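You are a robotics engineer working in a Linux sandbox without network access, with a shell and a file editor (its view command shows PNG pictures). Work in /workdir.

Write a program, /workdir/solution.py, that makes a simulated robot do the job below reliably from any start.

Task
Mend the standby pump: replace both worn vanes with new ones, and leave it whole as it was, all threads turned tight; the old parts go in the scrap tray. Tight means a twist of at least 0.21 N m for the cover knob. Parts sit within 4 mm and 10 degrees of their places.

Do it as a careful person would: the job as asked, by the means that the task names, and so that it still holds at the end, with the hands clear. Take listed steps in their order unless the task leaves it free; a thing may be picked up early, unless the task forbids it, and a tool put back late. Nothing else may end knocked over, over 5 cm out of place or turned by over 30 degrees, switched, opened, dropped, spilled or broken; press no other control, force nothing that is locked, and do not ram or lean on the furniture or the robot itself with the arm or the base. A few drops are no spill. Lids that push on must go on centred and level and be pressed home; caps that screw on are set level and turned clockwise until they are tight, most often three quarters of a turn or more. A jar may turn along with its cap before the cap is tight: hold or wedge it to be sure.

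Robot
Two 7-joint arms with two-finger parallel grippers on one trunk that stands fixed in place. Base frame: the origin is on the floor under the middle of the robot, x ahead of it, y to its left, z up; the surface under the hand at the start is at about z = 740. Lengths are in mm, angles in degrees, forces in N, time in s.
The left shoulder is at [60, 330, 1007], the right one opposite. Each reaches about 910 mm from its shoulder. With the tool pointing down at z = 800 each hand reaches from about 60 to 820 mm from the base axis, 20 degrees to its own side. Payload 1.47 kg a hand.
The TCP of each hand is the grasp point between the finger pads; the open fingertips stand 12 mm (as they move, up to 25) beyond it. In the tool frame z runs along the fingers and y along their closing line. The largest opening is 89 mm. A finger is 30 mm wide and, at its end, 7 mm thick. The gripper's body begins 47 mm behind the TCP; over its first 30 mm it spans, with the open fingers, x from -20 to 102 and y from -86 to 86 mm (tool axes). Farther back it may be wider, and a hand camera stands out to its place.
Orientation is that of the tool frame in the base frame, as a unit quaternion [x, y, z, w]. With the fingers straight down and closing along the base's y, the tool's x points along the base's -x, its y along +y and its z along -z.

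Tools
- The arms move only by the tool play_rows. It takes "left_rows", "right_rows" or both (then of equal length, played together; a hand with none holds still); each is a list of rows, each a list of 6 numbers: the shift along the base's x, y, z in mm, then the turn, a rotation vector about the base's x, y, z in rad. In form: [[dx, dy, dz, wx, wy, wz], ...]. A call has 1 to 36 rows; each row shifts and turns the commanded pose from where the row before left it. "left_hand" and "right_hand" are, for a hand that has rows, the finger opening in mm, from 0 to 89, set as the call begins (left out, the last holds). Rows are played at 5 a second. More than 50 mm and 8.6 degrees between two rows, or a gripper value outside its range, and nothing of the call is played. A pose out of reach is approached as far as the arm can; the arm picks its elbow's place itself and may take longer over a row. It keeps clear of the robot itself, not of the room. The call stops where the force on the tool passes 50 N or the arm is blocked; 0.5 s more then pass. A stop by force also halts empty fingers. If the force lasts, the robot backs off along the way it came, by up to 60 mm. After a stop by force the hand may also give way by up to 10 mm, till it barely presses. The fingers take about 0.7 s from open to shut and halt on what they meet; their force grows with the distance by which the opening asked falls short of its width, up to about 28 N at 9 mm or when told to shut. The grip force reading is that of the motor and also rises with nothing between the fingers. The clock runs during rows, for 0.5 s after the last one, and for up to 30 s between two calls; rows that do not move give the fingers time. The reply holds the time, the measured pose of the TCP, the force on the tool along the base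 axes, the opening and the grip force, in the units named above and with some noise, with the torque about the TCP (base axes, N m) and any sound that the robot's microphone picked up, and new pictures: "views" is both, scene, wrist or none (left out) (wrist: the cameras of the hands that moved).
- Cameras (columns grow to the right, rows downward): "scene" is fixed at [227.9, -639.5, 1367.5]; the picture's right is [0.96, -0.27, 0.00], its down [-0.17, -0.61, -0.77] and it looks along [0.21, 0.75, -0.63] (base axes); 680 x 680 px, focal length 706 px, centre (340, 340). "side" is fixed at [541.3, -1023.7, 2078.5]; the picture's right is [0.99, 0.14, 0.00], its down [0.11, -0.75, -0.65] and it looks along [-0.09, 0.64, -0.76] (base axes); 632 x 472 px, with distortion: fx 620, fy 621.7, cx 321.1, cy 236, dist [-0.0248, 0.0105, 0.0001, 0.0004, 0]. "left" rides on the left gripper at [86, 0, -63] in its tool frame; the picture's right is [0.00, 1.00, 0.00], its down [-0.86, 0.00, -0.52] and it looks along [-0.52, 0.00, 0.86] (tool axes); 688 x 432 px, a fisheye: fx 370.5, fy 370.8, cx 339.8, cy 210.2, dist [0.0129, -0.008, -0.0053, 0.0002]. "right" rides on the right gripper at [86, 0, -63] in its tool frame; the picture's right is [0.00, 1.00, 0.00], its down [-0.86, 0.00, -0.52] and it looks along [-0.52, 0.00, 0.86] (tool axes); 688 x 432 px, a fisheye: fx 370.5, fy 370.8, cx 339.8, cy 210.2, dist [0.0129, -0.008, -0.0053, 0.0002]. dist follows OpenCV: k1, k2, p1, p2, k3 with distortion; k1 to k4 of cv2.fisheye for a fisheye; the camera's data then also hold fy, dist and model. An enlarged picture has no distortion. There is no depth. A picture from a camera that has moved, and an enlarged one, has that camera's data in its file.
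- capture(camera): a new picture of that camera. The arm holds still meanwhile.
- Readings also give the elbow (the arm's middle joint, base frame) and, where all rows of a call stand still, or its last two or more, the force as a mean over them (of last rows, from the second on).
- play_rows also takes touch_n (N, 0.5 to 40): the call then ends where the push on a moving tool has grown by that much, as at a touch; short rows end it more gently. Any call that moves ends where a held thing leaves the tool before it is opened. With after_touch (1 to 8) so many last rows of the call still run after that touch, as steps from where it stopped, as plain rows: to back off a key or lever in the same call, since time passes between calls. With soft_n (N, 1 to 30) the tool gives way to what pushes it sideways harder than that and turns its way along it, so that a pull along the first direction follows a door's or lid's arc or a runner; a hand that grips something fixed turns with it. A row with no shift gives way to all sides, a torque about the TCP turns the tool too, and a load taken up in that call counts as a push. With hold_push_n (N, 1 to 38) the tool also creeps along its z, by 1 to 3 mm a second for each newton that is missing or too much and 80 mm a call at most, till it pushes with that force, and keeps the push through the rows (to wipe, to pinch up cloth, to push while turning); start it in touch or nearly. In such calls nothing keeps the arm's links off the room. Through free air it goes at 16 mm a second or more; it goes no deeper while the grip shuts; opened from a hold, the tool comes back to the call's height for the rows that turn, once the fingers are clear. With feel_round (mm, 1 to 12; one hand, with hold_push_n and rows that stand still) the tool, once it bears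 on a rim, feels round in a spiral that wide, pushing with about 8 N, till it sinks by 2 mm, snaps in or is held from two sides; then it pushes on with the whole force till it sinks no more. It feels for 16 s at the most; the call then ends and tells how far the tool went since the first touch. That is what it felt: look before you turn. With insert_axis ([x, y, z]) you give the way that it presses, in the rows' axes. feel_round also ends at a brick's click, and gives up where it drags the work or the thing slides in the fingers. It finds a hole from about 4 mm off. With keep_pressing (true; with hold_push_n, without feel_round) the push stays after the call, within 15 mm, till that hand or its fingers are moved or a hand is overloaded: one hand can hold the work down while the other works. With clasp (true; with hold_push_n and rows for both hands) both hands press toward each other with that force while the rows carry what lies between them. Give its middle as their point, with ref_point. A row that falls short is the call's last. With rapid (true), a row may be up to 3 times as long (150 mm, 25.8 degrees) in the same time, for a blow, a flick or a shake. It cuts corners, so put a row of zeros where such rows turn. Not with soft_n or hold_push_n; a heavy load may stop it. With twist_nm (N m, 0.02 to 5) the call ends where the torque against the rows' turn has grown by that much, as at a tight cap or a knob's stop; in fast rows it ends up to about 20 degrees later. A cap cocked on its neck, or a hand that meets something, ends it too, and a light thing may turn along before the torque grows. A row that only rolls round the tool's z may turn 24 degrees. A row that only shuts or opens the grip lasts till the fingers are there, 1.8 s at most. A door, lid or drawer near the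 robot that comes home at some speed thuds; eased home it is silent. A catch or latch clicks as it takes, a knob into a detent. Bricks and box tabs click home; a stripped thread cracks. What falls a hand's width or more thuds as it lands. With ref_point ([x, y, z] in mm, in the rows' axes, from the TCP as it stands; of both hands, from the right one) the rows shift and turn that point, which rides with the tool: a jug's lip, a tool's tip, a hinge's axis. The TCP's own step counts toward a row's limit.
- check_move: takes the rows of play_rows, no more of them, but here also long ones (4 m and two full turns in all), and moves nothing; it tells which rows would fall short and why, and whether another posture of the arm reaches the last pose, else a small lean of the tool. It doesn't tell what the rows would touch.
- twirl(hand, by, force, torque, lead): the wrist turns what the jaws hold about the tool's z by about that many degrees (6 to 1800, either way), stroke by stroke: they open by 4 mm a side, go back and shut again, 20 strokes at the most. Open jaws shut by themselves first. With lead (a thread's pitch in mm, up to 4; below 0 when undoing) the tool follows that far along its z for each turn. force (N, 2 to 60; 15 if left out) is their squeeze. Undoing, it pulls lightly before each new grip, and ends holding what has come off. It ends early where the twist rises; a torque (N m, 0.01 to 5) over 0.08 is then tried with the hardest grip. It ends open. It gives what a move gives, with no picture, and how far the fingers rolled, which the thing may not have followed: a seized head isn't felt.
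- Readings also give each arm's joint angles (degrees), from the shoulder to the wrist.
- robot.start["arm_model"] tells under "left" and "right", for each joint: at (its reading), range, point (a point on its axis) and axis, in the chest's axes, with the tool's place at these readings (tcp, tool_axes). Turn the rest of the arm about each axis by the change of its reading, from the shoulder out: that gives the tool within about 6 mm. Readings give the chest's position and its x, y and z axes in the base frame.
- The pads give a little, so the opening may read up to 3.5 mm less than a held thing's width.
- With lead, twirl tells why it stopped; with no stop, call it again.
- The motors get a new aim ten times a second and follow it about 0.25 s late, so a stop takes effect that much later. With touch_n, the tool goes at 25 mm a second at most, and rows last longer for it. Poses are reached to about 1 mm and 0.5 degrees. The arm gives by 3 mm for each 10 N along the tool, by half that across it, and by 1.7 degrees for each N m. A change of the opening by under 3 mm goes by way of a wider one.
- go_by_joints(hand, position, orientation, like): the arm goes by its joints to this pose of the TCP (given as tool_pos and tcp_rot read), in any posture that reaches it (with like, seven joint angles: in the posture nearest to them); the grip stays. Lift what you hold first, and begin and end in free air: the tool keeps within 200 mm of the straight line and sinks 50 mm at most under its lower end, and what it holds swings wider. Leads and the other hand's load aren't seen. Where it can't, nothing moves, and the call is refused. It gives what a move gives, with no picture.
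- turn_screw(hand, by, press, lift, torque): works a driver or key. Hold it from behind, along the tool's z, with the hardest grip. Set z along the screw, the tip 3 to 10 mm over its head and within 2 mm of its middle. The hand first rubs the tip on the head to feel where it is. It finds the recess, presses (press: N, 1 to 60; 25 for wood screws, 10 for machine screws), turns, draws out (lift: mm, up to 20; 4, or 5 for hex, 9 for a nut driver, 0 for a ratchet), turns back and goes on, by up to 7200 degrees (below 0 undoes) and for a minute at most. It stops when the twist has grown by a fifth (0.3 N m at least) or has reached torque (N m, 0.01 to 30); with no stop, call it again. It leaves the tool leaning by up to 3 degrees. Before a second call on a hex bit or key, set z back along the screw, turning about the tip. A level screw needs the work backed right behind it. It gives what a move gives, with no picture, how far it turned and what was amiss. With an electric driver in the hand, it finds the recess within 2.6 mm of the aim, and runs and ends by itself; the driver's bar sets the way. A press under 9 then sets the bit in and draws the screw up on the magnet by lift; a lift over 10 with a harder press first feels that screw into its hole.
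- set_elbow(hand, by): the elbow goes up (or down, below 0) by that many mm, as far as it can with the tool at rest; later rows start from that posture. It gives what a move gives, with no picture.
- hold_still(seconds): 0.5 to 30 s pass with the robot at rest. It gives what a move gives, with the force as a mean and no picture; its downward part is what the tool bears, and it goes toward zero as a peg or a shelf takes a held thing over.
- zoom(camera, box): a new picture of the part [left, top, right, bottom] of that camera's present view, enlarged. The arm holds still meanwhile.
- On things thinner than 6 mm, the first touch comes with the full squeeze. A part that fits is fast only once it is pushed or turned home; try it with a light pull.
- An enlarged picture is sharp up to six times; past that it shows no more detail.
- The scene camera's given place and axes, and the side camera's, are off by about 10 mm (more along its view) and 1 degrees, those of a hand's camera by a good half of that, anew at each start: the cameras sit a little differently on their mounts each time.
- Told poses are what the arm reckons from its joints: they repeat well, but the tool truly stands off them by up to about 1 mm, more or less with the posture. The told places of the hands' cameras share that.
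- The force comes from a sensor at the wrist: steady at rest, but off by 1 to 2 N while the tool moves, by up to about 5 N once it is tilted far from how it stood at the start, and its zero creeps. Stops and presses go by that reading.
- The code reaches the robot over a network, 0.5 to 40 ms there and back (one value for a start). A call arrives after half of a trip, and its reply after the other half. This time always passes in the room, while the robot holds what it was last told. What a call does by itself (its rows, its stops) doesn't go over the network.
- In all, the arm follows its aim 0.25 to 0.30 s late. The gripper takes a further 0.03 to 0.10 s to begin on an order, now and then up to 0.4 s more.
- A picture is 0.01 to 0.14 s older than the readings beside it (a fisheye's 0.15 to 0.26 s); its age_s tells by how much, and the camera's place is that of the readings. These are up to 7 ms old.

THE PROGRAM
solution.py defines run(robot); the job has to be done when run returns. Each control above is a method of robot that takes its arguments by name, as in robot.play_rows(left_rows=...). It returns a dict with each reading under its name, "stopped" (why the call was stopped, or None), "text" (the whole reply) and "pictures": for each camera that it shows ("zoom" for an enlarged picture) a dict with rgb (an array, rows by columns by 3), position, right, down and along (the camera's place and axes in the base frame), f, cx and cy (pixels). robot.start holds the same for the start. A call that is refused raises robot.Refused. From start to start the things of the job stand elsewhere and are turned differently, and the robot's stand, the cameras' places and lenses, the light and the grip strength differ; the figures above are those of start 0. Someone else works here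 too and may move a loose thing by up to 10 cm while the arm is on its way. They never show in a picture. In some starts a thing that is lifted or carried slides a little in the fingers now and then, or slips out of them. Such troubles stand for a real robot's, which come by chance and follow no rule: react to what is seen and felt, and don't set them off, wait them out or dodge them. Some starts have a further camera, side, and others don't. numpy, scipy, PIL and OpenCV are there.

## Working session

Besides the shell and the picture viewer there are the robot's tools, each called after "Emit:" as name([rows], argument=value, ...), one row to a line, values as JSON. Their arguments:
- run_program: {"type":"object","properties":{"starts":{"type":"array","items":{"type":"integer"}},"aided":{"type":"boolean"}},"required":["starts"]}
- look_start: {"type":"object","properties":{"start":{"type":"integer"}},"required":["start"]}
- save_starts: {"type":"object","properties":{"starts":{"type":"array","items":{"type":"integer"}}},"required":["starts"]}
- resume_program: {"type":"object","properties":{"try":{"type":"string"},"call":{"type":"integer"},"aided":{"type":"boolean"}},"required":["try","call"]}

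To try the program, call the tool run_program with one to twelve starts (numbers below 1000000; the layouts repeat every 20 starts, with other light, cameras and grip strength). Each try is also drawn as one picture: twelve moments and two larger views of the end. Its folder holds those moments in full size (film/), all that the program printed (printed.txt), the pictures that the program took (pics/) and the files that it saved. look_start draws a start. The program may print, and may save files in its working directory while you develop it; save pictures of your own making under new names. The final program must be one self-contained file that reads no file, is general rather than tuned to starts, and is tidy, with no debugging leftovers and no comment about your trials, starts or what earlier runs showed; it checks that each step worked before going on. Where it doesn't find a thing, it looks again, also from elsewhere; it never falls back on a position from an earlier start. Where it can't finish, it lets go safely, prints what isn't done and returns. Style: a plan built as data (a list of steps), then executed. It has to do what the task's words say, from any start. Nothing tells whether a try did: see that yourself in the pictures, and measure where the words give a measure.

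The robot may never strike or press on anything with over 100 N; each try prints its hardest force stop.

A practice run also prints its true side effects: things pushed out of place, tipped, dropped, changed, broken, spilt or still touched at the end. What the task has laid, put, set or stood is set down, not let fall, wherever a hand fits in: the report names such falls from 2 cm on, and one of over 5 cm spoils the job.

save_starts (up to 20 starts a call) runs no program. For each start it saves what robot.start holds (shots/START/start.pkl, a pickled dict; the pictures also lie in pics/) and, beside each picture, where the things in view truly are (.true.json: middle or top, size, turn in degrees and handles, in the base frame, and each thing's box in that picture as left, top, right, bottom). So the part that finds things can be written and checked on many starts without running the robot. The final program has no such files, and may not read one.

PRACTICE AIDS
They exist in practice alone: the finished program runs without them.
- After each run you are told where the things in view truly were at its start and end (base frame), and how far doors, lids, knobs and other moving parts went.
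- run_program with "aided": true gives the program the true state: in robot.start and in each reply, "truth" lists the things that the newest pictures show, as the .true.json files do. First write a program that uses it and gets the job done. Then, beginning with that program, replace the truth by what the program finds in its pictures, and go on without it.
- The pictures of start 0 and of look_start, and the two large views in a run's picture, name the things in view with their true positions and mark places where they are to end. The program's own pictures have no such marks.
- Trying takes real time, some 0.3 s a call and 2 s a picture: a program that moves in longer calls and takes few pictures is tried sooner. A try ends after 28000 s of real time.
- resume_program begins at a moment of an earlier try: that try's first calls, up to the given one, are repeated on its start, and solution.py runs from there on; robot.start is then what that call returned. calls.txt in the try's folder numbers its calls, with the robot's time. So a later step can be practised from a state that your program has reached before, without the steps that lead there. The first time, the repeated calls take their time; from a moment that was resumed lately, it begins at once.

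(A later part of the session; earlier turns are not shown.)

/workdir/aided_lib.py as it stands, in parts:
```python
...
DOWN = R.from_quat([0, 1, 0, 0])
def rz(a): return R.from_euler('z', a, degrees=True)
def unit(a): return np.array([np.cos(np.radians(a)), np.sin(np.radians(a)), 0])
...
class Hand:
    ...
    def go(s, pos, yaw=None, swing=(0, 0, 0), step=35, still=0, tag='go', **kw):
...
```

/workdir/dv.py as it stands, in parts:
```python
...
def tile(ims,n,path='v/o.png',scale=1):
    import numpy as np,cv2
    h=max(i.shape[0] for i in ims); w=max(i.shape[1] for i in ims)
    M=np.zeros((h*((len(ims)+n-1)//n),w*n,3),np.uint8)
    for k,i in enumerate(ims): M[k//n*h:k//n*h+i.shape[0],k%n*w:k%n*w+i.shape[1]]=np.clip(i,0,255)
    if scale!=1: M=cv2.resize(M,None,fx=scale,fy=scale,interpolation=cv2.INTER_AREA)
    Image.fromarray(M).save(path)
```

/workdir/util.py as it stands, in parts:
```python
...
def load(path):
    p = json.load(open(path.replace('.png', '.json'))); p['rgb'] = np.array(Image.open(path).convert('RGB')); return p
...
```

```bash
cd /workdir; for f in src/*.py; do echo "#### $f"; cat $f; done
```

```text
#### src/00_head.py
import itertools
from collections import namedtuple

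import cv2
import numpy as np
from scipy import ndimage
from scipy.optimize import least_squares, minimize
from scipy.spatial.transform import Rotation
#### src/10_geometry.py
# ---------------------------------------------------------------- geometry

UP = np.array([0.0, 0.0, 1.0])


def unit(v):
    return v / np.maximum(np.linalg.norm(v, axis=-1, keepdims=True), 1e-9)


def heading(degrees):
    return np.array([np.cos(np.radians(degrees)), np.sin(np.radians(degrees)), 0.0])


def bearing(v):
    return np.degrees(np.arctan2(v[1], v[0]))


def frame(place=(0, 0, 0), turn=(0, 0, 0)):
    """A pose as a 4 x 4 matrix, from a place and a rotation vector in degrees."""
    pose = np.eye(4)
    pose[:3, :3] = Rotation.from_rotvec(np.array(turn, float), degrees=True).as_matrix()
    pose[:3, 3] = place
    return pose


def turn_of(pose):
    return Rotation.from_matrix(pose[:3, :3]).as_rotvec(degrees=True)


def carry(pose, points):
    return np.asarray(points, float) @ pose[:3, :3].T + pose[:3, 3]


def shifted(pose, by):
    return frame(by) @ pose


def tilt_of(pose):
    return np.degrees(np.arccos(np.clip(pose[2, 2], -1, 1)))


class Solid:
    """A convex body between two rings of corners, with its faces and points along its edges."""

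    def __init__(self, low, high):
        self.low, self.high = low, high
        self.corners = np.vstack([low, high])
        sides = unit(np.cross(np.roll(low, -1, 0) - low, high - low))
        top = unit(np.cross(low[1] - low[0], low[2] - low[1]))
        self.normals = np.vstack([sides, -top, top])
        self.offsets = np.sum(self.normals * np.vstack([low, low[0], high[0]]), 1)
        caps = np.broadcast_to(top, sides.shape)
        start, end = np.vstack([low, high, low]), np.vstack([np.roll(low, -1, 0), np.roll(high, -1, 0), high])
        counts = np.ceil(np.linalg.norm(end - start, axis=1) / 2.0).astype(int)
        edge = np.repeat(np.arange(len(counts)), counts)
        along = np.concatenate([(np.arange(n) + 0.5) / n for n in counts])[:, None]
        self.points = start[edge] + along * (end - start)[edge]
        self.tangents = unit(end - start)[edge]
        self.faces = np.stack([np.vstack([sides] * 3), np.vstack([-caps, caps, np.roll(sides, 1, 0)])], 1)[edge]

    def moved(self, pose):
        return Solid(carry(pose, self.low), carry(pose, self.high))

    def span(self, origins, rays, shrink=0.0):
        """Where rays enter and leave the body, in multiples of their length."""
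        room = self.offsets - shrink - origins @ self.normals.T
        rate = rays @ self.normals.T
        rate = np.where(np.abs(rate) < 1e-9, 1e-9, rate)
        steps = room / rate
        return np.where(rate < 0, steps, -np.inf).max(-1), np.where(rate > 0, steps, np.inf).min(-1)


def box(xs, ys, zs):
    ring = np.array([[xs[0], ys[0], 0], [xs[1], ys[0], 0], [xs[1], ys[1], 0], [xs[0], ys[1], 0]], float)
    return Solid(ring + zs[0] * UP, ring + zs[1] * UP)


def drum(radius, zs, at=(0, 0), top_radius=None, sides=32):
    ring = np.array([heading(a) for a in np.arange(sides) * 360 / sides])
    centre = np.array([*at, 0.0])
    return Solid(centre + radius * ring + zs[0] * UP, centre + (top_radius or radius) * ring + zs[1] * UP)


def hidden(bodies, points, eye):
    """Which points are covered from the eye by any of the bodies, each a pair (solids, pose)."""
    covered = np.zeros(len(points), bool)
    for solids, pose in bodies:
        back = np.linalg.inv(pose)
        origins = carry(back, points)
        rays = carry(back, eye) - origins
        for solid in solids:
            enter, leave = solid.span(origins, rays, 0.2)
            covered |= (enter < leave) & (leave > 0) & (enter < 1)
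    return covered
#### src/20_model.py
# ---------------------------------------------------------------- shapes, in mm

KNOB = [drum(13, (0, 4), sides=24), drum(9, (2, 33), sides=24), drum(15.7, (31, 44), sides=24)]
COVER = [drum(53, (0, 34), sides=48), drum(14, (30, 62), sides=24), box((-12, 12), (-96, 96), (0, 12))]
VANE = [box((-14.5, 14.5), (-2.5, 2.5), (0, 44))]
#### src/30_vision.py
# ---------------------------------------------------------------- pictures

class View:
    """A picture with its camera; mount is the correction to the camera's told pose."""

    def __init__(self, picture, mount=np.eye(4), own=()):
        self.picture, self.mount, self.own = picture, mount, list(own)
        self.rgb = cv2.GaussianBlur(picture["rgb"].astype(np.float32), (0, 0), 0.8)
        self.told = frame(picture["position"])
        axes = np.array([picture["right"], picture["down"], picture["along"]]).T
        self.told[:3, :3] = Rotation.from_matrix(axes).as_matrix()
        self.focal = np.array([picture["f"], picture.get("fy", picture["f"])])
        self.centre = np.array([picture["cx"], picture["cy"]]) - 0.5
        self.size = np.array(self.rgb.shape[1::-1])

    @property
    def pose(self):
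        return self.told @ self.mount

    @property
    def eye(self):
        return self.pose[:3, 3]

    def spread(self, angle):
        """The distance from the picture's centre, in focal lengths, of rays at this angle to the axis."""
        k = self.picture.get("dist") or [0.0] * 4
        if self.picture.get("model") == "fisheye":
            angle = np.minimum(angle, 1.5)
            return angle * np.polyval([*k[3::-1], 1], angle ** 2)
        slope = np.tan(np.minimum(angle, 1.3))
        return slope * np.polyval([k[1], k[0], 1], np.minimum(slope ** 2, 1))

    def project(self, points):
        pose = self.pose
        local = (np.asarray(points, float) - pose[:3, 3]) @ pose[:3, :3]
        off = np.hypot(local[..., 0], local[..., 1]) + 1e-9
        scale = self.spread(np.arctan2(off, local[..., 2])) / off
        return local[..., :2] * scale[..., None] * self.focal + self.centre

    def rays(self, pixels):
        flat = (np.asarray(pixels, float) - self.centre) / self.focal
        angles = np.linspace(0, 1.3, 600)
        angle = np.interp(np.linalg.norm(flat, axis=-1, keepdims=True), self.spread(angles), angles)
        return np.concatenate([unit(flat) * np.sin(angle), np.cos(angle)], -1) @ self.pose[:3, :3].T

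    def on_level(self, pixels, z):
        rays = self.rays(pixels)
        return self.eye + rays * (z - self.eye[2]) / np.minimum(rays[..., 2:], -1e-3)

    def shows(self, pixels, margin=3):
        return np.all((pixels >= margin) & (pixels < self.size - 1 - margin), -1)


def sample(image, pixels):
    grid = pixels.astype(np.float32).reshape(len(pixels), -1, 2)
    values = cv2.remap(image, grid[..., 0], grid[..., 1], cv2.INTER_LINEAR, borderMode=cv2.BORDER_REPLICATE)
    return values.reshape(pixels.shape[:-1] + image.shape[2:])


def redness(rgb):
    return (rgb[..., 0] - rgb[..., 1:].max(-1)) / (rgb[..., 0] + 12)


def outline(view, solids, pose, blockers=(), creases=False):
    """The visible points on a body's edges, in its own frame, with their pixels and outward normals."""
    points, tangents, faces = (np.vstack([getattr(s, k) for s in solids]) for k in ("points", "tangents", "faces"))
    facing = np.einsum("nij,nj->ni", faces, carry(np.linalg.inv(pose), view.eye) - points) > 0
    keep = facing[:, 0] != facing[:, 1]
    if creases:
        keep |= facing.all(1) & (np.sum(faces[:, 0] * faces[:, 1], 1) < 0.5)
    points, tangents, faces = points[keep], tangents[keep], faces[keep]
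    world = carry(pose, points)
    pixels = view.project(world)
    along = unit(view.project(carry(pose, points + 0.1 * tangents)) - pixels)
    normals = np.stack([along[:, 1], -along[:, 0]], 1)
    outward = view.project(carry(pose, points + 0.1 * faces.sum(1))) - pixels
    normals *= np.where(np.sum(normals * outward, 1, keepdims=True) < 0, -1, 1)
    keep = view.shows(pixels) & ~hidden([(solids, pose), *blockers, *view.own], world, view.eye)
    return points[keep], pixels[keep], normals[keep]


def find_edges(view, pixels, normals, reach, tint=None):
    """How far along each normal the picture's edge lies, and how much each finding counts.

    With a tint, only steps from a high to a low value of it are taken; else any change of colour."""
    steps = np.arange(-reach - 1, reach + 1.01, 0.5)
    side = np.stack([-normals[:, 1], normals[:, 0]], 1)
    line = pixels[:, None] + steps[:, None] * normals[:, None]
    colours = sum(sample(view.rgb, line + k * side[:, None]) for k in (-1.5, 0, 1.5)) / 3
    if tint:
        slope = np.maximum(tint(colours[:, :-2]) - tint(colours[:, 2:]), 0)
    else:
        slope = np.linalg.norm(colours[:, 2:] - colours[:, :-2], axis=-1) / (colours.mean((1, 2))[:, None] + 30)
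    steps = steps[1:-1]
    peaks = (slope[:, 1:-1] >= slope[:, :-2]) & (slope[:, 1:-1] > slope[:, 2:])
    merit = peaks * np.sqrt(slope[:, 1:-1]) * np.exp(-0.7 * (steps[1:-1] / reach) ** 2)
    best, rows = merit.argmax(1) + 1, np.arange(len(pixels))
    before, peak, after = (slope[rows, best + k] for k in (-1, 0, 1))
    offsets = steps[best] + 0.25 * (after - before) / np.maximum(2 * peak - before - after, 1e-6)
    return np.clip(offsets, -reach, reach), np.clip((peak - 0.015) / 0.05, 0, 1) * (merit.max(1) > 0)


Piece = namedtuple("Piece", "solids pose tint creases", defaults=(np.eye(4), None, False))
Fit = namedtuple("Fit", "pose mount support")


def fit_edges(views, pieces, pose, spreads, reaches, blockers=(), mount_spreads=None):
    """Moves a body, and with mount_spreads the camera's mount too, till its edges lie on the pictures'.

    The spreads tell how far the given pose may be off: three in mm, three in degrees, in its own axes.
    The support is the share of the visible edge that the pictures bear out."""
    start_mount = views[0].mount
    scales = np.array([*spreads, *(mount_spreads or ())], float)
    change = np.zeros(len(scales))

    def posed(x):
        x = x * scales
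        if mount_spreads:
            for view in views:
                view.mount = start_mount @ frame(x[6:9], x[9:])
        return pose @ frame(x[:3], x[3:6])

    def misses(x):
        body = posed(x)
        return np.concatenate([np.sum((view.project(carry(body, points)) - targets) * normals, 1)
                               for view, points, targets, normals, _ in found])

    support = 0.0
    for reach in reaches:
        body, found = posed(change), []
        for view, piece in itertools.product(views, pieces):
            others = [(p.solids, body @ p.pose) for p in pieces if p is not piece]
            points, pixels, normals = outline(view, piece.solids, body @ piece.pose, [*others, *blockers], piece.creases)
            if len(points):
                offsets, weights = find_edges(view, pixels, normals, reach, piece.tint)
                found.append((view, carry(piece.pose, points), pixels + offsets[:, None] * normals, normals, weights))
        if not found:
            break
        trust = np.concatenate([f[-1] for f in found])
        for _ in range(4):
            miss = misses(change)
            weights = trust / (1 + (miss / (0.25 * reach)) ** 2) ** 2 / 4
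            slopes = np.array([misses(change + 1e-3 * e) - miss for e in np.eye(len(change))]).T / 1e-3
            normal = slopes.T @ (slopes * weights[:, None]) + np.eye(len(change))
            change = change - np.linalg.solve(normal, slopes.T @ (weights * miss) + change)
        support = float(np.mean(trust * (np.abs(misses(change)) < 0.5 * reach)))
    return Fit(posed(change), views[0].mount, support)
```

```bash
cd /workdir; for f in t_cal.py dv.py util.py aided.py; do echo "#### $f"; cat $f; done
```

```text
#### t_cal.py
from dv import *
g=use('00','10','20','30'); globals().update(g)
np.set_printoptions(precision=2,suppress=True,linewidth=160)
def draw(v,pieces,pose,blockers=(),z=2,crop=None):
    im=cv2.resize(v.picture['rgb'],None,fx=z,fy=z,interpolation=cv2.INTER_CUBIC); allp=[]
    for p in pieces:
        _,px,_=outline(v,p.solids,pose@p.pose,[(q.solids,pose@q.pose) for q in pieces if q is not p]+list(blockers),True); allp.append(px)
        for u in (px+.5)*z-.5: cv2.circle(im,(int(round(u[0]*16)),int(round(u[1]*16))),10,(0,255,0),-1,cv2.LINE_AA,4)
    if crop:
        a=np.vstack(allp)*z; lo=np.maximum(a.min(0)-crop,0).astype(int); hi=(a.max(0)+crop).astype(int); im=im[lo[1]:hi[1],lo[0]:hi[0]]
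    return im
def calib(run,P):
    S=pickle.load(open(f'runs/{run}/shots.pkl','rb'))
    views=[View(s) for s in S[:7]]
    knobs=[Piece(KNOB,frame((0,y,62)),redness) for y in (82,-82)]
    cover=[Piece(COVER,frame((0,0,50)))]
    f=fit_edges(views,knobs,frame(P),[10,10,10,.01,.01,3],(25,16,10,6,4),mount_spreads=[6,6,6,1,1,1])
    for pcs in (knobs,knobs+cover):
        f=fit_edges(views,pcs,f.pose,[10,10,10,.01,.01,3],(4,3,2,2),mount_spreads=[6,6,6,1,1,1])
        print(run,f.pose[:3,3],turn_of(f.pose),f.mount[:3,3],turn_of(f.mount),f.support)
    return S,views,f,knobs+cover
if __name__=='__main__':
    calib('010_start6',(470,110,740))
    S,views,f,pcs=calib('010_start1',(420,10,740))
    tile([draw(views[3],pcs,f.pose,z=3,crop=20),draw(views[2],pcs,f.pose,z=3,crop=20)],2)
#### dv.py
import glob,pickle,sys
from PIL import Image
def use(*pats):
    g={}
    for p in pats:
        for f in sorted(glob.glob(f'/workdir/src/{p}*.py')): exec(compile(open(f).read(),f,'exec'),g)
    return g
def tile(ims,n,path='v/o.png',scale=1):
    import numpy as np,cv2
    h=max(i.shape[0] for i in ims); w=max(i.shape[1] for i in ims)
    M=np.zeros((h*((len(ims)+n-1)//n),w*n,3),np.uint8)
    for k,i in enumerate(ims): M[k//n*h:k//n*h+i.shape[0],k%n*w:k%n*w+i.shape[1]]=np.clip(i,0,255)
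    if scale!=1: M=cv2.resize(M,None,fx=scale,fy=scale,interpolation=cv2.INTER_AREA)
    Image.fromarray(M).save(path)
#### util.py
import numpy as np, cv2, json, pickle
from PIL import Image
def load(path):
    p = json.load(open(path.replace('.png', '.json'))); p['rgb'] = np.array(Image.open(path).convert('RGB')); return p
def project(p, X):
    A = np.array([p['right'], p['down'], p['along']])
    c = (np.asarray(X, float) - p['position']) @ A.T
    x, y = c[..., 0] / c[..., 2], c[..., 1] / c[..., 2]
    r = np.hypot(x, y) + 1e-12
    k = p.get('dist')
    if p.get('model') == 'fisheye':
        t = np.arctan2(r * np.abs(c[..., 2]), c[..., 2]); s = t * (1 + k[0] * t**2 + k[1] * t**4 + k[2] * t**6 + k[3] * t**8) / r
    elif k: s = 1 + k[0] * r**2 + k[1] * r**4
    else: s = 1
    return np.stack([p['f'] * x * s + p['cx'], p.get('fy', p['f']) * y * s + p['cy']], -1)
def ortho(p, z, x0, x1, y0, y1, res):
    xs = np.arange(x1, x0, -res); ys = np.arange(y1, y0, -res)
    X = np.stack(np.broadcast_arrays(xs[:, None], ys[None, :], z), -1)
    uv = project(p, X).astype(np.float32)
    return cv2.remap(p['rgb'], uv[..., 0], uv[..., 1], cv2.INTER_LINEAR)
def grid(im, x1, y1, res, step=10):
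    im = im.copy(); H, W = im.shape[:2]
    for x in range(int(x1) // step * step, int(x1 - H * res), -step):
        r = int(round((x1 - x) / res)); im[min(r, H - 1), ::3] = 255; cv2.putText(im, str(x), (0, r - 2), 0, .4, (255, 255, 0))
    for y in range(int(y1) // step * step, int(y1 - W * res), -step):
        c = int(round((y1 - y) / res)); im[::3, min(c, W - 1)] = 255; cv2.putText(im, str(y), (c + 2, 12), 0, .4, (255, 255, 0))
    return im
#### aided.py
import numpy as np, pickle
from scipy.spatial.transform import Rotation as R
np.set_printoptions(precision=1, suppress=True, linewidth=200)
DOWN = R.from_quat([0, 1, 0, 0])
def rz(a): return R.from_euler('z', a, degrees=True)
def unit(a): return np.array([np.cos(np.radians(a)), np.sin(np.radians(a)), 0])
class Lost(Exception): pass
class Hand:
    def __init__(s, robot, side, shared):
        s.r, s.side, s.sh = robot, side, shared; s.sg = 1 if side == 'left' else -1
    def g(s, k): return s.sh['st'][s.side + '_' + k]
    pos = property(lambda s: np.array(s.g('tool_pos')))
    rot = property(lambda s: R.from_quat(s.g('tcp_rot')))
    def split(s):
        q = (s.rot * DOWN.inv()).as_quat(); y = np.degrees(2 * np.arctan2(q[2], q[3]))
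        y += 360 * round((s.sg * (s.g('joint angles')[6] + 148) - y) / 360)
        return y, (rz(-y) * s.rot * DOWN.inv()).as_rotvec(degrees=True)
    def log(s, tag):
        st = s.sh['st']; y, sw = s.split()
        print(f"{tag:8s} t {st['time']} {s.side[0]} {s.pos} yaw {y:.1f} {sw[:2]} F {s.g('ft_force')} op {s.g('opening')} j7 {s.g('joint angles')[6]}", ('STOP ' + st['stopped'][:110]) if st['stopped'] else '')
        for l in st['text'].split('\n'):
            if not l.startswith(('time', 'left_', 'right_', 'chest', 'left joints', 'right joints', 'stopped', 'strokes')): print('     >>', l)
    def play(s, rows, op=None, tag='', **kw):
        if op is not None: kw[s.side + '_hand'] = op
        s.sh['st'] = s.r.play_rows(**{s.side + '_rows': [list(map(float, r)) for r in rows]}, **kw); s.log(tag)
        return s.sh['st']
    def go(s, pos, yaw=None, swing=(0, 0, 0), step=35, still=0, tag='go', **kw):
        y0, s0 = s.split(); yaw = y0 if yaw is None else yaw; swing = np.array(swing, float); d = np.array(pos) - s.pos
        n = int(max(1, np.ceil(np.linalg.norm(d) / step), np.ceil((abs(yaw - y0) + np.linalg.norm(swing - s0)) / 8.2)))
        rs = [rz(y0 + (yaw - y0) * t) * R.from_rotvec(s0 + (swing - s0) * t, degrees=True) for t in np.linspace(0, 1, n + 1)]
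        rows = [[*(d / n), *(b * a.inv()).as_rotvec()] for a, b in zip(rs, rs[1:])] + [[0] * 6] * still
        for i in range(0, len(rows), 36):
            st = s.play(rows[i:i + 36], tag=tag, **kw)
            if st['stopped']: break
        return st
    def fine(s, pos, yaw, swing=(0, 0, 0), **kw):
        s.go(pos, yaw, swing, still=1, **kw)
        for i in range(2): s.go(pos, yaw, swing, still=1, tag='fine')
    def rel(s, d, n, **kw): return s.play([[*(np.array(d) / n), 0, 0, 0]] * n, tag='rel', **kw)
    def grip(s, op): return s.play([[0] * 6] * 4, op=op, tag='grip')
    def call(s, name, **kw):
        s.sh['st'] = getattr(s.r, name)(hand=s.side, **kw); s.log(name); return s.sh['st']

def run(robot):
    sh = {'st': robot.start}; L = Hand(robot, 'left', sh); Rr = Hand(robot, 'right', sh)
    shots = []; T = {}
    def snap(tag, cam='left', box=None):
        r = robot.capture(camera=cam) if box is None else robot.zoom(camera=cam, box=box)
        p = dict(list(r['pictures'].values())[0]); p.update(tag=tag, cam=cam, truth=r.get('truth'), st={k: v for k, v in sh['st'].items() if k not in ('pictures', 'truth', 'text')})
        shots.append(p); return [t for t in r['truth'] if 'centre' in t]
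    def near(tr, name, p):
        c = [t for t in tr if name in t['name']]
        return min(c, key=lambda t: np.linalg.norm(np.array(t['centre']) - p))
    def held(tag, name):
        t = near(snap(tag), name, L.pos); y, _ = L.split()
        off = L.rot.inv().apply(np.array(t['centre']) - L.pos)
        print('   HELD', tag, name, 'in tool', off, 'yaw', round(t['yaw'] - y) % 360, 'tilt', t['tilt'], t['foot_top_z'])
        if np.linalg.norm(off) > 70: raise Lost(tag)
        return t
    def job():
        tr = [t for t in robot.start['truth'] if 'centre' in t]
        P = np.array(near(tr, 'pump cover', 0)['centre']) * [1, 1, 0]; Z = np.array([0, 0, 1.])
        Rr.go([330, -420, 1120], -30)
        L.go(L.pos * [1, 1, 0] + 1050 * Z)
        for i, (y, r, z, tl) in enumerate(((0, 50, 930, 0), (45, 60, 1010, 0), (90, 40, 930, 0), (135, 10, 930, 20), (180, 50, 930, 0), (225, 40, 1010, 0), (270, 40, 930, 0), (200, 110, 950, -20))):
            L.go(P + r * unit(y) + z * Z, y, (0, tl, 0), still=2); snap(f'cal{i}')
        parks = [P + [-120, 150, 0], P + [-120, 250, 0]]
        for k, sy in enumerate((82, -82)):
            K = P + [0, sy, 0]
            L.go(K + 930 * Z, 90, op=48); L.fine(K + 880 * Z, 90); L.rel([0, 0, -26], 8, touch_n=5)
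            for i in range(6):
                r = L.call('twirl', by=-720 if i < 3 else -180, lead=-1.25)
                if r['stopped']: break
                L.go(K + L.pos[2] * Z, 90)
            L.rel([0, 0, 35], 8, touch_n=8); held(f'knob{k}_off', 'knob')
            L.go(K + 930 * Z); L.go(parks[k] + 930 * Z, 150); L.go(parks[k] + 815 * Z, 150, still=2); held(f'knob{k}_park', 'knob')
            L.rel([0, 0, -36], 12, touch_n=3); L.grip(55); L.go(parks[k] + 930 * Z, 150)
        L.go(P + 930 * Z, 180, op=50); L.fine(P + 885 * Z, 180); snap('cover_hover'); L.rel([0, 0, -29], 8, touch_n=5); L.grip(0); held('cover_grip', 'cover')
        L.rel([0, 0, 50], 14, touch_n=15); held('cover_off', 'pump cover')
        CP = P + [110, 230, 0]
        L.go(P + 935 * Z); L.go(CP + 935 * Z, 180); L.go(CP + 830 * Z, 180, still=2); held('cover_park', 'pump cover')
        L.rel([0, 0, -36], 12, touch_n=5); L.grip(60); L.go(CP + 930 * Z, 180)
        for y in (180, 90):
            L.go(P + 45 * unit(y) + 900 * Z, y, op=89, still=2); tr = snap(f'rotor{y}'); snap(f'rotorz{y}', box=[215, 0, 465, 250])
        vs = [t for t in tr if 'vane' in t['name'] and t['centre'][2] > 780]
        for t in vs: print('   VANE', t['name'], np.array(t['centre']) - P, t['yaw'])
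        worn = [t for t in vs if 'worn' in t['name']]; C = P + [0, -5, 0]
        slots = []
        for k, t in enumerate(worn):
            phi = (t['yaw'] + 25) % 360 - 25; rr = (np.array(t['centre']) - C) @ unit(phi); flip = phi > 300
            assert rr > 0
            gp = C + 43 * unit(phi); gy = phi - 180 * flip; slots.append((gp, gy, (43 - rr) * (-1 if flip else 1)))
            L.go(gp + 910 * Z, gy, op=18); L.fine(gp + 850 * Z, gy); snap(f'worn{k}_hover'); L.rel([0, 0, -28], 8, touch_n=4); L.grip(0)
            L.rel([0, 0, 55], 14, touch_n=12); held(f'worn{k}_off', 'worn')
            L.go(gp + 910 * Z); tray = near(snap('scene', 'scene'), 'tray', 0); TP = np.array(tray['centre']) * [1, 1, 0]
            L.go(TP + 910 * Z, 100, still=2); held(f'worn{k}_tray', 'worn'); tray = near(snap('scene', 'scene'), 'tray', 0); print('   TRAY', TP, tray['centre'])
            TP = np.array(tray['centre']) * [1, 1, 0] + (k - .5) * 40 * unit(tray['yaw'])
            L.go(TP + 815 * Z, 100, (20, 0, 0)); L.rel([0, 0, -36], 12, touch_n=3); L.grip(25); L.go(TP + 910 * Z, 100, still=2); snap(f'worn{k}_laid')
        for k, (gp, gy, off) in enumerate(slots):
            V = P + [-10, 190 + 60 * k, 0]
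            L.go(V + [-50, 0, 910], 180, op=89); L.go(V + [-50, 0, 860], 180, still=2); snap(f'holder{k}')
            g = V + off * unit(180)
            L.fine(g + 820 * Z, 180, op=18); snap(f'new{k}_hover'); L.rel([0, 0, -31], 8, touch_n=4); L.grip(0); L.rel([0, 0, 30], 8, touch_n=12); held(f'new{k}_off', 'carbon')
            snap(f'new{k}_offz', box=[260, 130, 420, 330])
            L.go(g + 910 * Z); L.go(gp + 910 * Z, gy); L.fine(gp + 875 * Z, gy); t = held(f'new{k}_over', 'carbon'); snap(f'new{k}_overz', box=[260, 130, 420, 330])
            L.rel([0, 0, -60], 20, touch_n=4); held(f'new{k}_in', 'carbon')
            if L.pos[2] > 828: raise Lost('vane blocked')
            L.grip(18); L.go(gp + 910 * Z, gy)
        L.go(P + 45 * unit(180) + 900 * Z, 180, op=89, still=2); tr = snap('rotor_done')
        L.go(CP + [-50, 0, 910], 180, still=2); c = near(snap('cover_look'), 'pump cover', 0); print('   PARKED', CP, c['centre'], c['yaw'])
        g = np.array(c['centre']) * [1, 1, 0]; gy = 270 + c['yaw']
        L.fine(g + 840 * Z, gy, op=50); snap('cover_hover2'); L.rel([0, 0, -34], 8, touch_n=4); L.grip(0); L.go(g + 935 * Z, still=2); held('cover_up', 'pump cover')
        L.go(P + 935 * Z, 180); L.fine(P + 905 * Z, 180); t = held('cover_over', 'pump cover')
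        L.rel([0, 0, -54], 20, touch_n=4)
        if L.pos[2] > 865:
            L.play([[0] * 6] * 5, tag='feel', hold_push_n=8, feel_round=4); L.rel([0, 0, 851 - L.pos[2]], 12, touch_n=6)
        held('cover_on', 'pump cover')
        if L.pos[2] > 865: raise Lost('cover blocked')
        L.grip(50); L.go(P + 930 * Z, 180)
        for k, sy in enumerate((82, -82)):
            K = P + [0, sy, 0]
            L.go(parks[k] + 930 * Z, 150, op=89); L.go(parks[k] + 50 * unit(150) + 880 * Z, 150, still=2); c = near(snap(f'knob{k}_look'), 'knob', parks[k] + 760 * Z); print('   PARKED', parks[k], c['centre'], c['tilt'])
            g = np.array(c['centre']) * [1, 1, 0]
            L.fine(g + 825 * Z, 150, op=50); snap(f'knob{k}_hover'); L.rel([0, 0, -32], 8, touch_n=4); L.grip(0); L.go(g + 930 * Z, still=2); held(f'knob{k}_up', 'knob')
            L.go(K + 930 * Z, 180); L.fine(K + 892 * Z, 180); held(f'knob{k}_over', 'knob'); L.rel([0, 0, -40], 16, touch_n=4); held(f'knob{k}_on', 'knob')
            if L.pos[2] > 870: raise Lost('knob blocked')
            for i in range(6):
                r = L.call('twirl', by=720, lead=1.25, torque=0.3)
                if r['stopped']: break
                L.go(K + L.pos[2] * Z, 180)
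            L.go(K + 930 * Z, 180)
        L.go(P + 50 * unit(180) + 950 * Z, 180, op=89, still=2); snap('end')
    try: job()
    except Lost as e:
        print('LOST', e); robot.hold_still(seconds=2)
        for t in snap('lost', 'scene') + snap('lost'): print('   T', t['name'], t['centre'], t['yaw'], t['tilt'])
    finally: pickle.dump(shots, open('shots.pkl', 'wb'))
```

```bash
cd /workdir; sed -i 's/k = self.picture.get("dist") or \[0.0\] \* 4/k = self.picture.get("dist", [0.0] * 4)/' src/30_vision.py; time python3 t_cal.py
```

```text
010_start6 [470.37 109.85 737.47] [ 0.   -0.    0.02] [-0.02  7.71  0.66] [ 0.4  -0.59 -0.32] 0.5675454139709473
010_start6 [470.42 109.88 737.67] [ 0.  -0.   0.1] [-1.06  6.72  0.75] [ 0.06 -0.29 -0.37] 0.6038716435432434
010_start1 [420.45  10.51 736.39] [ 0.  -0.   0.3] [-3.45  1.4  -1.26] [ 0.43  0.55 -0.27] 0.5709761381149292
010_start1 [420.72  10.49 736.41] [ 0.   -0.    0.19] [-3.28  0.51 -1.23] [ 0.2   0.46 -0.15] 0.5799107551574707
real	0m2.990s
user	0m2.900s
sys	0m0.289s
```

View /workdir/v/o.png

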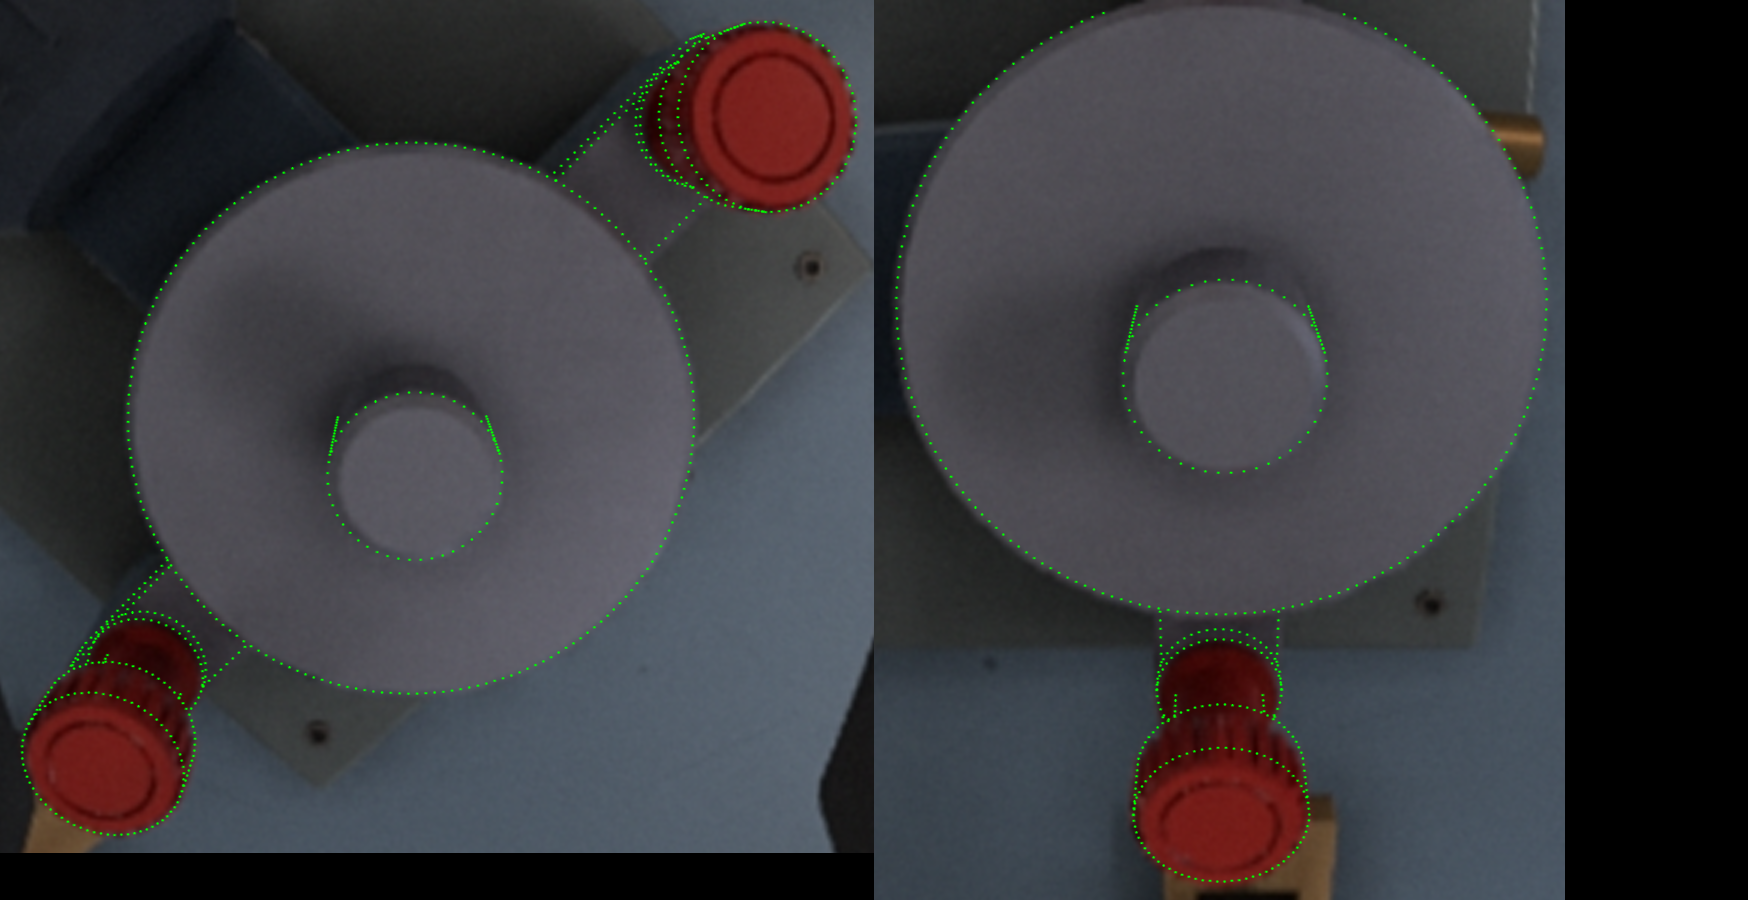

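```bash
cd /workdir; cat aided_lib.py | head -12; python3 - <<'E'
import pickle,numpy as np
S=pickle.load(open('runs/010_start1/shots.pkl','rb'))
print([s['tag'] for s in S])
print({k:(v if k not in('rgb','truth','st') else None) for k,v in S[0].items()})
z=[s for s in S if s['tag']=='rotorz180'][0]
print({k:(v if k not in('rgb','truth','st') else None) for k,v in z.items()}, z['rgb'].shape)
for t in S[0]['truth']: print(t)
E
sed -n 90,100p runs/007_start0/calls.txt
```

```text
import numpy as np, pickle
from scipy.spatial.transform import Rotation as R
np.set_printoptions(precision=1, suppress=True, linewidth=200)
DOWN = R.from_quat([0, 1, 0, 0])
def rz(a): return R.from_euler('z', a, degrees=True)
def unit(a): return np.array([np.cos(np.radians(a)), np.sin(np.radians(a)), 0])
class Lost(Exception): pass
class Hand:
    def __init__(s, robot, side, shared):
        s.r, s.side, s.sh = robot, side, shared; s.sg = 1 if side == 'left' else -1
    def g(s, k): return s.sh['st'][s.side + '_' + k]
    pos = property(lambda s: np.array(s.g('tool_pos')))
['cal0', 'cal1', 'cal2', 'cal3', 'cal4', 'cal5', 'cal6', 'cal7', 'knob0_off', 'knob0_park', 'knob1_off', 'knob1_park', 'cover_hover', 'cover_grip', 'cover_off', 'cover_park', 'rotor180', 'rotorz180', 'rotor90', 'rotorz90', 'worn0_hover', 'worn0_off', 'scene', 'worn0_tray', 'scene', 'worn0_laid', 'worn1_hover', 'worn1_off', 'scene', 'worn1_tray', 'scene', 'worn1_laid', 'holder0', 'new0_hover', 'new0_off', 'new0_offz', 'new0_over', 'new0_overz', 'new0_in', 'holder1', 'new1_hover', 'new1_off', 'new1_offz', 'new1_over', 'lost', 'lost']
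{'position': array([384.7,  10. , 991.2]), 'right': array([-5.0e-04,  1.0e+00, -4.1e-03]), 'down': array([0.8567, 0.0026, 0.5159]), 'along': array([ 0.5159, -0.0033, -0.8567]), 'f': 370.5, 'cx': 339.8, 'cy': 210.2, 'fy': 370.8, 'dist': array([ 0.0129, -0.008 , -0.0053,  0.0002]), 'model': 'fisheye', 'age_s': 0.217, 'rgb': None, 'tag': 'cal0', 'cam': 'left', 'truth': None, 'st': None}
{'position': array([462.3,   9.2, 962.8]), 'right': array([-1.2e-03, -1.0e+00, -4.0e-04]), 'down': array([-8.559e-01,  8.000e-04,  5.171e-01]), 'along': array([-0.5171,  0.001 , -0.8559]), 'f': 871.5, 'cx': 343.3, 'cy': 584.1, 'age_s': 0.241, 'rgb': None, 'tag': 'rotorz180', 'cam': 'left', 'truth': None, 'st': None} (688, 688, 3)
{'name': 'pump cover', 'centre': [420.0, 10.0, 821.0], 'size': [192.0, 106.0, 62.0], 'yaw': -90.0, 'tilt': 0, 'foot_top_z': [790.0, 852.0]}
{'name': 'carbon vane', 'centre': [410.0, 260.0, 762.0], 'size': [29.0, 5.0, 44.0], 'yaw': 0.0, 'tilt': 0, 'foot_top_z': [740.0, 784.0]}
{'name': 'carbon vane', 'centre': [410.0, 200.0, 762.0], 'size': [29.0, 5.0, 44.0], 'yaw': 0.0, 'tilt': 0, 'foot_top_z': [740.0, 784.0]}
{'name': 'cover knob', 'centre': [420.0, 92.0, 824.0], 'size': [32.0, 31.0, 44.0], 'yaw': -90.0, 'tilt': 0, 'foot_top_z': [802.0, 846.0], 'handles': [[420.0, 92.0, 840.0]]}
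{'name': 'cover knob', 'centre': [420.0, -72.0, 824.0], 'size': [32.0, 31.0, 44.0], 'yaw': -90.0, 'tilt': 0, 'foot_top_z': [802.0, 846.0], 'handles': [[420.0, -72.0, 840.0]]}
{'name': 'scrap tray', 'top': [388.0, -236.0, 744.0], 'size': [120.0, 100.0], 'yaw': -85.0}
{'name': 'leaflet', 'centre': [764.0, 67.0, 873.0], 'size': [420.0, 193.0, 265.0], 'yaw': -88.0, 'tilt': 0, 'foot_top_z': [740.0, 1005.0]}
{'name': 'scrap tray', 'centre': [388.0, -236.0, 752.0], 'size': [130.0, 110.0, 25.0], 'yaw': -85.0, 'tilt': 0, 'foot_top_z': [740.0, 765.0]}
{'name': 'tin', 'centre': [300.0, -420.0, 749.0], 'size': [43.0, 43.0, 19.0], 'yaw': -115.0, 'tilt': 0, 'foot_top_z': [740.0, 759.0]}
{'name': 'loupe', 'centre': [390.0, -425.0, 749.0], 'size': [40.0, 40.0, 19.0], 'yaw': -90.0, 'tilt': 0, 'foot_top_z': [740.0, 759.0]}
{'name': 'tin', 'centre': [480.0, -415.0, 749.0], 'size': [43.0, 43.0, 19.0], 'yaw': -81.0, 'tilt': 0, 'foot_top_z': [740.0, 759.0]}
90 500.7 s play_rows
91 502.2 s play_rows
92 503.8 s play_rows
93 505.9 s play_rows
94 505.9 s zoom
95 508.0 s play_rows
96 508.0 s zoom
97 508.1 s capture
```

```bash
cd /workdir; cat aided_lib.py > solution.py; cat >> solution.py <<'E'

def run(robot):
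    sh = {'st': robot.start}; L = Hand(robot, 'left', sh); Rr = Hand(robot, 'right', sh)
    shots = []
    def snap(tag, cam='left', box=None):
        r = robot.capture(camera=cam) if box is None else robot.zoom(camera=cam, box=box)
        p = dict(list(r['pictures'].values())[0]); p.update(tag=tag, cam=cam, truth=r.get('truth'))
        shots.append(p); return p
    def proj(p, X):
        c = np.array([p['right'], p['down'], p['along']]) @ (np.array(X) - p['position']); r = np.hypot(c[0], c[1]); t = np.arctan2(r, c[2])
        return c[:2] / r * t * p['f'] + [p['cx'], p['cy']]
    def look(H, tag, target, yaw, dist, z, half, tl=-45):
        eye = np.array([*target[:2], z]) - dist * unit(yaw)
        rot = rz(yaw) * R.from_rotvec([0, tl, 0], degrees=True) * DOWN
        tcp = eye - rot.apply([86, 0, -63])
        H.go([*H.pos[:2], 960]); H.go([*tcp[:2], 960], yaw, (0, tl, 0), op=89); H.go(tcp, yaw, (0, tl, 0), still=2, touch_n=8)
        p = snap(tag, H.side); u = proj(p, target)
        snap(tag + 'z', H.side, [int(u[0] - half), max(0, int(u[1] - half)), int(u[0] + half), min(431, int(u[1] + half))])
    try:
        look(L, 'knob', (300, 260, 762), 270, 150, 810, 70)
        look(L, 'cover', (531, 240, 765), 300, 230, 810, 150)
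        look(L, 'holder', (410, 230, 765), 290, 200, 830, 110)
        L.go([*L.pos[:2], 960]); L.go([350, 350, 1000], 200)
        look(Rr, 'pumpR', (420, 10, 790), -270, 260, 830, 120)
        look(Rr, 'pumpR2', (420, 10, 790), -310, 230, 850, 160)
        look(Rr, 'pumpR3', (480, 10, 790), -270, 280, 850, 200)
    finally: pickle.dump(shots, open('shots.pkl', 'wb'))
E
```

```text
(no output)
```

Emit:
resume_program(try="runs/007_start0", call=95, aided=true)

```text
start 0: the program ran to its end; ended at 583 s after 34 calls; force stops 0; side effects: none; picture: runs/012_start0/film.png
truly, at the start (base frame, mm): pump cover middle [420.0, 10.0, 821.0], turned -90.0 degrees; carbon vane middle [410.0, 260.0, 762.0], turned 0.0 degrees; carbon vane middle [410.0, 200.0, 762.0], turned 0.0 degrees; cover knob middle [420.0, 92.0, 824.0], turned -90.0 degrees; cover knob middle [420.0, -72.0, 824.0], turned -90.0 degrees; scrap tray top [296.0, -188.0, 744.0], turned -91.0 degrees; scrap tray middle [296.0, -188.0, 752.0], turned -91.0 degrees; leaflet middle [734.0, -35.0, 873.0], turned -90.0 degrees; loupe middle [390.0, -425.0, 749.0], turned -90.0 degrees; tin middle [300.0, -420.0, 749.0], turned -115.0 degrees
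truly, at the end (base frame, mm): pump cover middle [531.0, 240.0, 771.0], turned -90.0 degrees; carbon vane middle [437.0, -12.0, 795.0], turned -45.0 degrees; carbon vane middle [410.0, 260.0, 762.0], turned 0.0 degrees; carbon vane middle [403.0, -12.0, 795.0], turned -135.0 degrees; carbon vane middle [410.0, 200.0, 762.0], turned 0.0 degrees; cover knob middle [300.0, 159.0, 762.0], turned 0.0 degrees; cover knob middle [300.0, 260.0, 762.0], turned 43.0 degrees; worn vane middle [442.0, 27.0, 795.0], turned 45.0 degrees; worn vane middle [398.0, 27.0, 795.0], turned 135.0 degrees; scrap tray top [296.0, -188.0, 744.0], turned -91.0 degrees; scrap tray middle [296.0, -188.0, 752.0], turned -91.0 degrees; tin middle [480.0, -415.0, 749.0], turned -81.0 degrees; leaflet middle [734.0, -35.0, 873.0], turned -90.0 degrees; loupe middle [390.0, -425.0, 749.0], turned -90.0 degrees; tin middle [300.0, -420.0, 749.0], turned -115.0 degrees; purple ink can middle [800.0, -360.0, 786.0], turned -80.0 degrees
go       t 508.9 l [420.  200.9 960.6] yaw -0.2 [0.1 0.1] F [1.0, -0.3, -0.2] op 88.3 j7 -159.2 
go       t 516.6 l [308.5 297.9 960.4] yaw 249.2 [ -0.  -41.5] F [1.5, -0.3, -0.1] op 88.3 j7 38.4 
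go       t 517.8 l [298.8 306.  960.9] yaw 270.2 [ -0.2 -45.2] F [1.5, -0.2, 0.1] op 88.3 j7 47.7 
go       t 524.1 l [300.  304.8 825.6] yaw 270.0 [ -0.1 -44.6] F [1.7, -0.8, 0.2] op 88.3 j7 30.3 
go       t 525.8 l [299.6 304.7 960.3] yaw 270.0 [ 0.2 -0.4] F [1.0, -0.2, -0.4] op 88.3 j7 74.3 
go       t 528.5 l [469.3 348.6 960.3] yaw 300.0 [ -0.1 -44.9] F [1.9, -0.1, 0.0] op 88.3 j7 64.4 
go       t 534.7 l [468.3 347.4 825.6] yaw 299.9 [ -0.2 -44.8] F [2.5, -0.8, 0.1] op 88.3 j7 43.1 
go       t 536.5 l [467.8 347.7 959.9] yaw 299.7 [ 0.4 -0.3] F [1.4, 0.1, -1.0] op 88.3 j7 112.3 
go       t 538.4 l [378.5 318.7 960.7] yaw 290.1 [  0.  -44.7] F [1.8, -0.2, -0.1] op 88.3 j7 61.6 
go       t 543.9 l [377.3 318.4 846.4] yaw 290.0 [ -0.5 -45. ] F [2.1, -0.5, 0.4] op 88.3 j7 42.5 
go       t 545.6 l [376.7 319.4 959.9] yaw 290.2 [0.2 0.1] F [1.3, 0.3, -0.2] op 88.3 j7 99.0 
go       t 548.5 l [351.  349.8 999.7] yaw 199.5 [ 0.  -0.5] F [0.7, -0.1, -0.2] op 88.3 j7 13.8 
go       t 550.0 r [ 379.3 -300.   960.4] yaw 0.0 [0.  0.1] F [-0.1, -0.3, 0.1] op 88.8 j7 -154.3 
go       t 557.8 r [ 415.7 -156.2  959.9] yaw -249.3 [ -0.  -41.6] F [0.1, -0.7, -0.2] op 88.8 j7 56.1 
go       t 558.9 r [ 418.7 -144.2  959.5] yaw -269.6 [ -0.2 -45.3] F [0.4, -0.6, -0.2] op 88.8 j7 66.4 
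go       t 564.3 r [ 420.  -144.2  846.7] yaw -269.9 [ -0.1 -44.8] F [0.3, -0.7, 0.2] op 88.8 j7 46.4 
go       t 566.1 r [ 420.1 -145.2  959.9] yaw -270.5 [-0.3 -0.5] F [-0.2, -0.3, 0.0] op 88.8 j7 116.0 
go       t 568.8 r [339.7 -85.2 960.6] yaw -309.9 [  0.1 -44.7] F [0.8, 0.0, 1.0] op 88.8 j7 128.9 
go       t 573.5 r [339.5 -85.2 865.8] yaw -309.5 [ -0.3 -44.8] F [0.2, -0.3, 0.1] op 88.8 j7 132.8 
go       t 576.0 r [339.1 -85.2 960.1] yaw -310.0 [-0.  -0.1] F [-0.1, -0.2, 0.0] op 88.8 j7 159.8 
go       t 578.7 r [ 480.7 -164.8  960.4] yaw -269.6 [ -0.5 -45.1] F [0.6, -0.9, 0.0] op 88.8 j7 63.1 
go       t 583.4 r [ 479.6 -164.7  865.7] yaw -269.9 [  0.2 -45. ] F [0.3, -0.4, -0.2] op 88.8 j7 50.2
```

```bash
cd /workdir; python3 - <<'E'
from dv import *
S=pickle.load(open('runs/012_start0/shots.pkl','rb'))
tile([s['rgb'] for s in S if s['tag'].endswith('z')],3)
E
```

```text
(no output)
```

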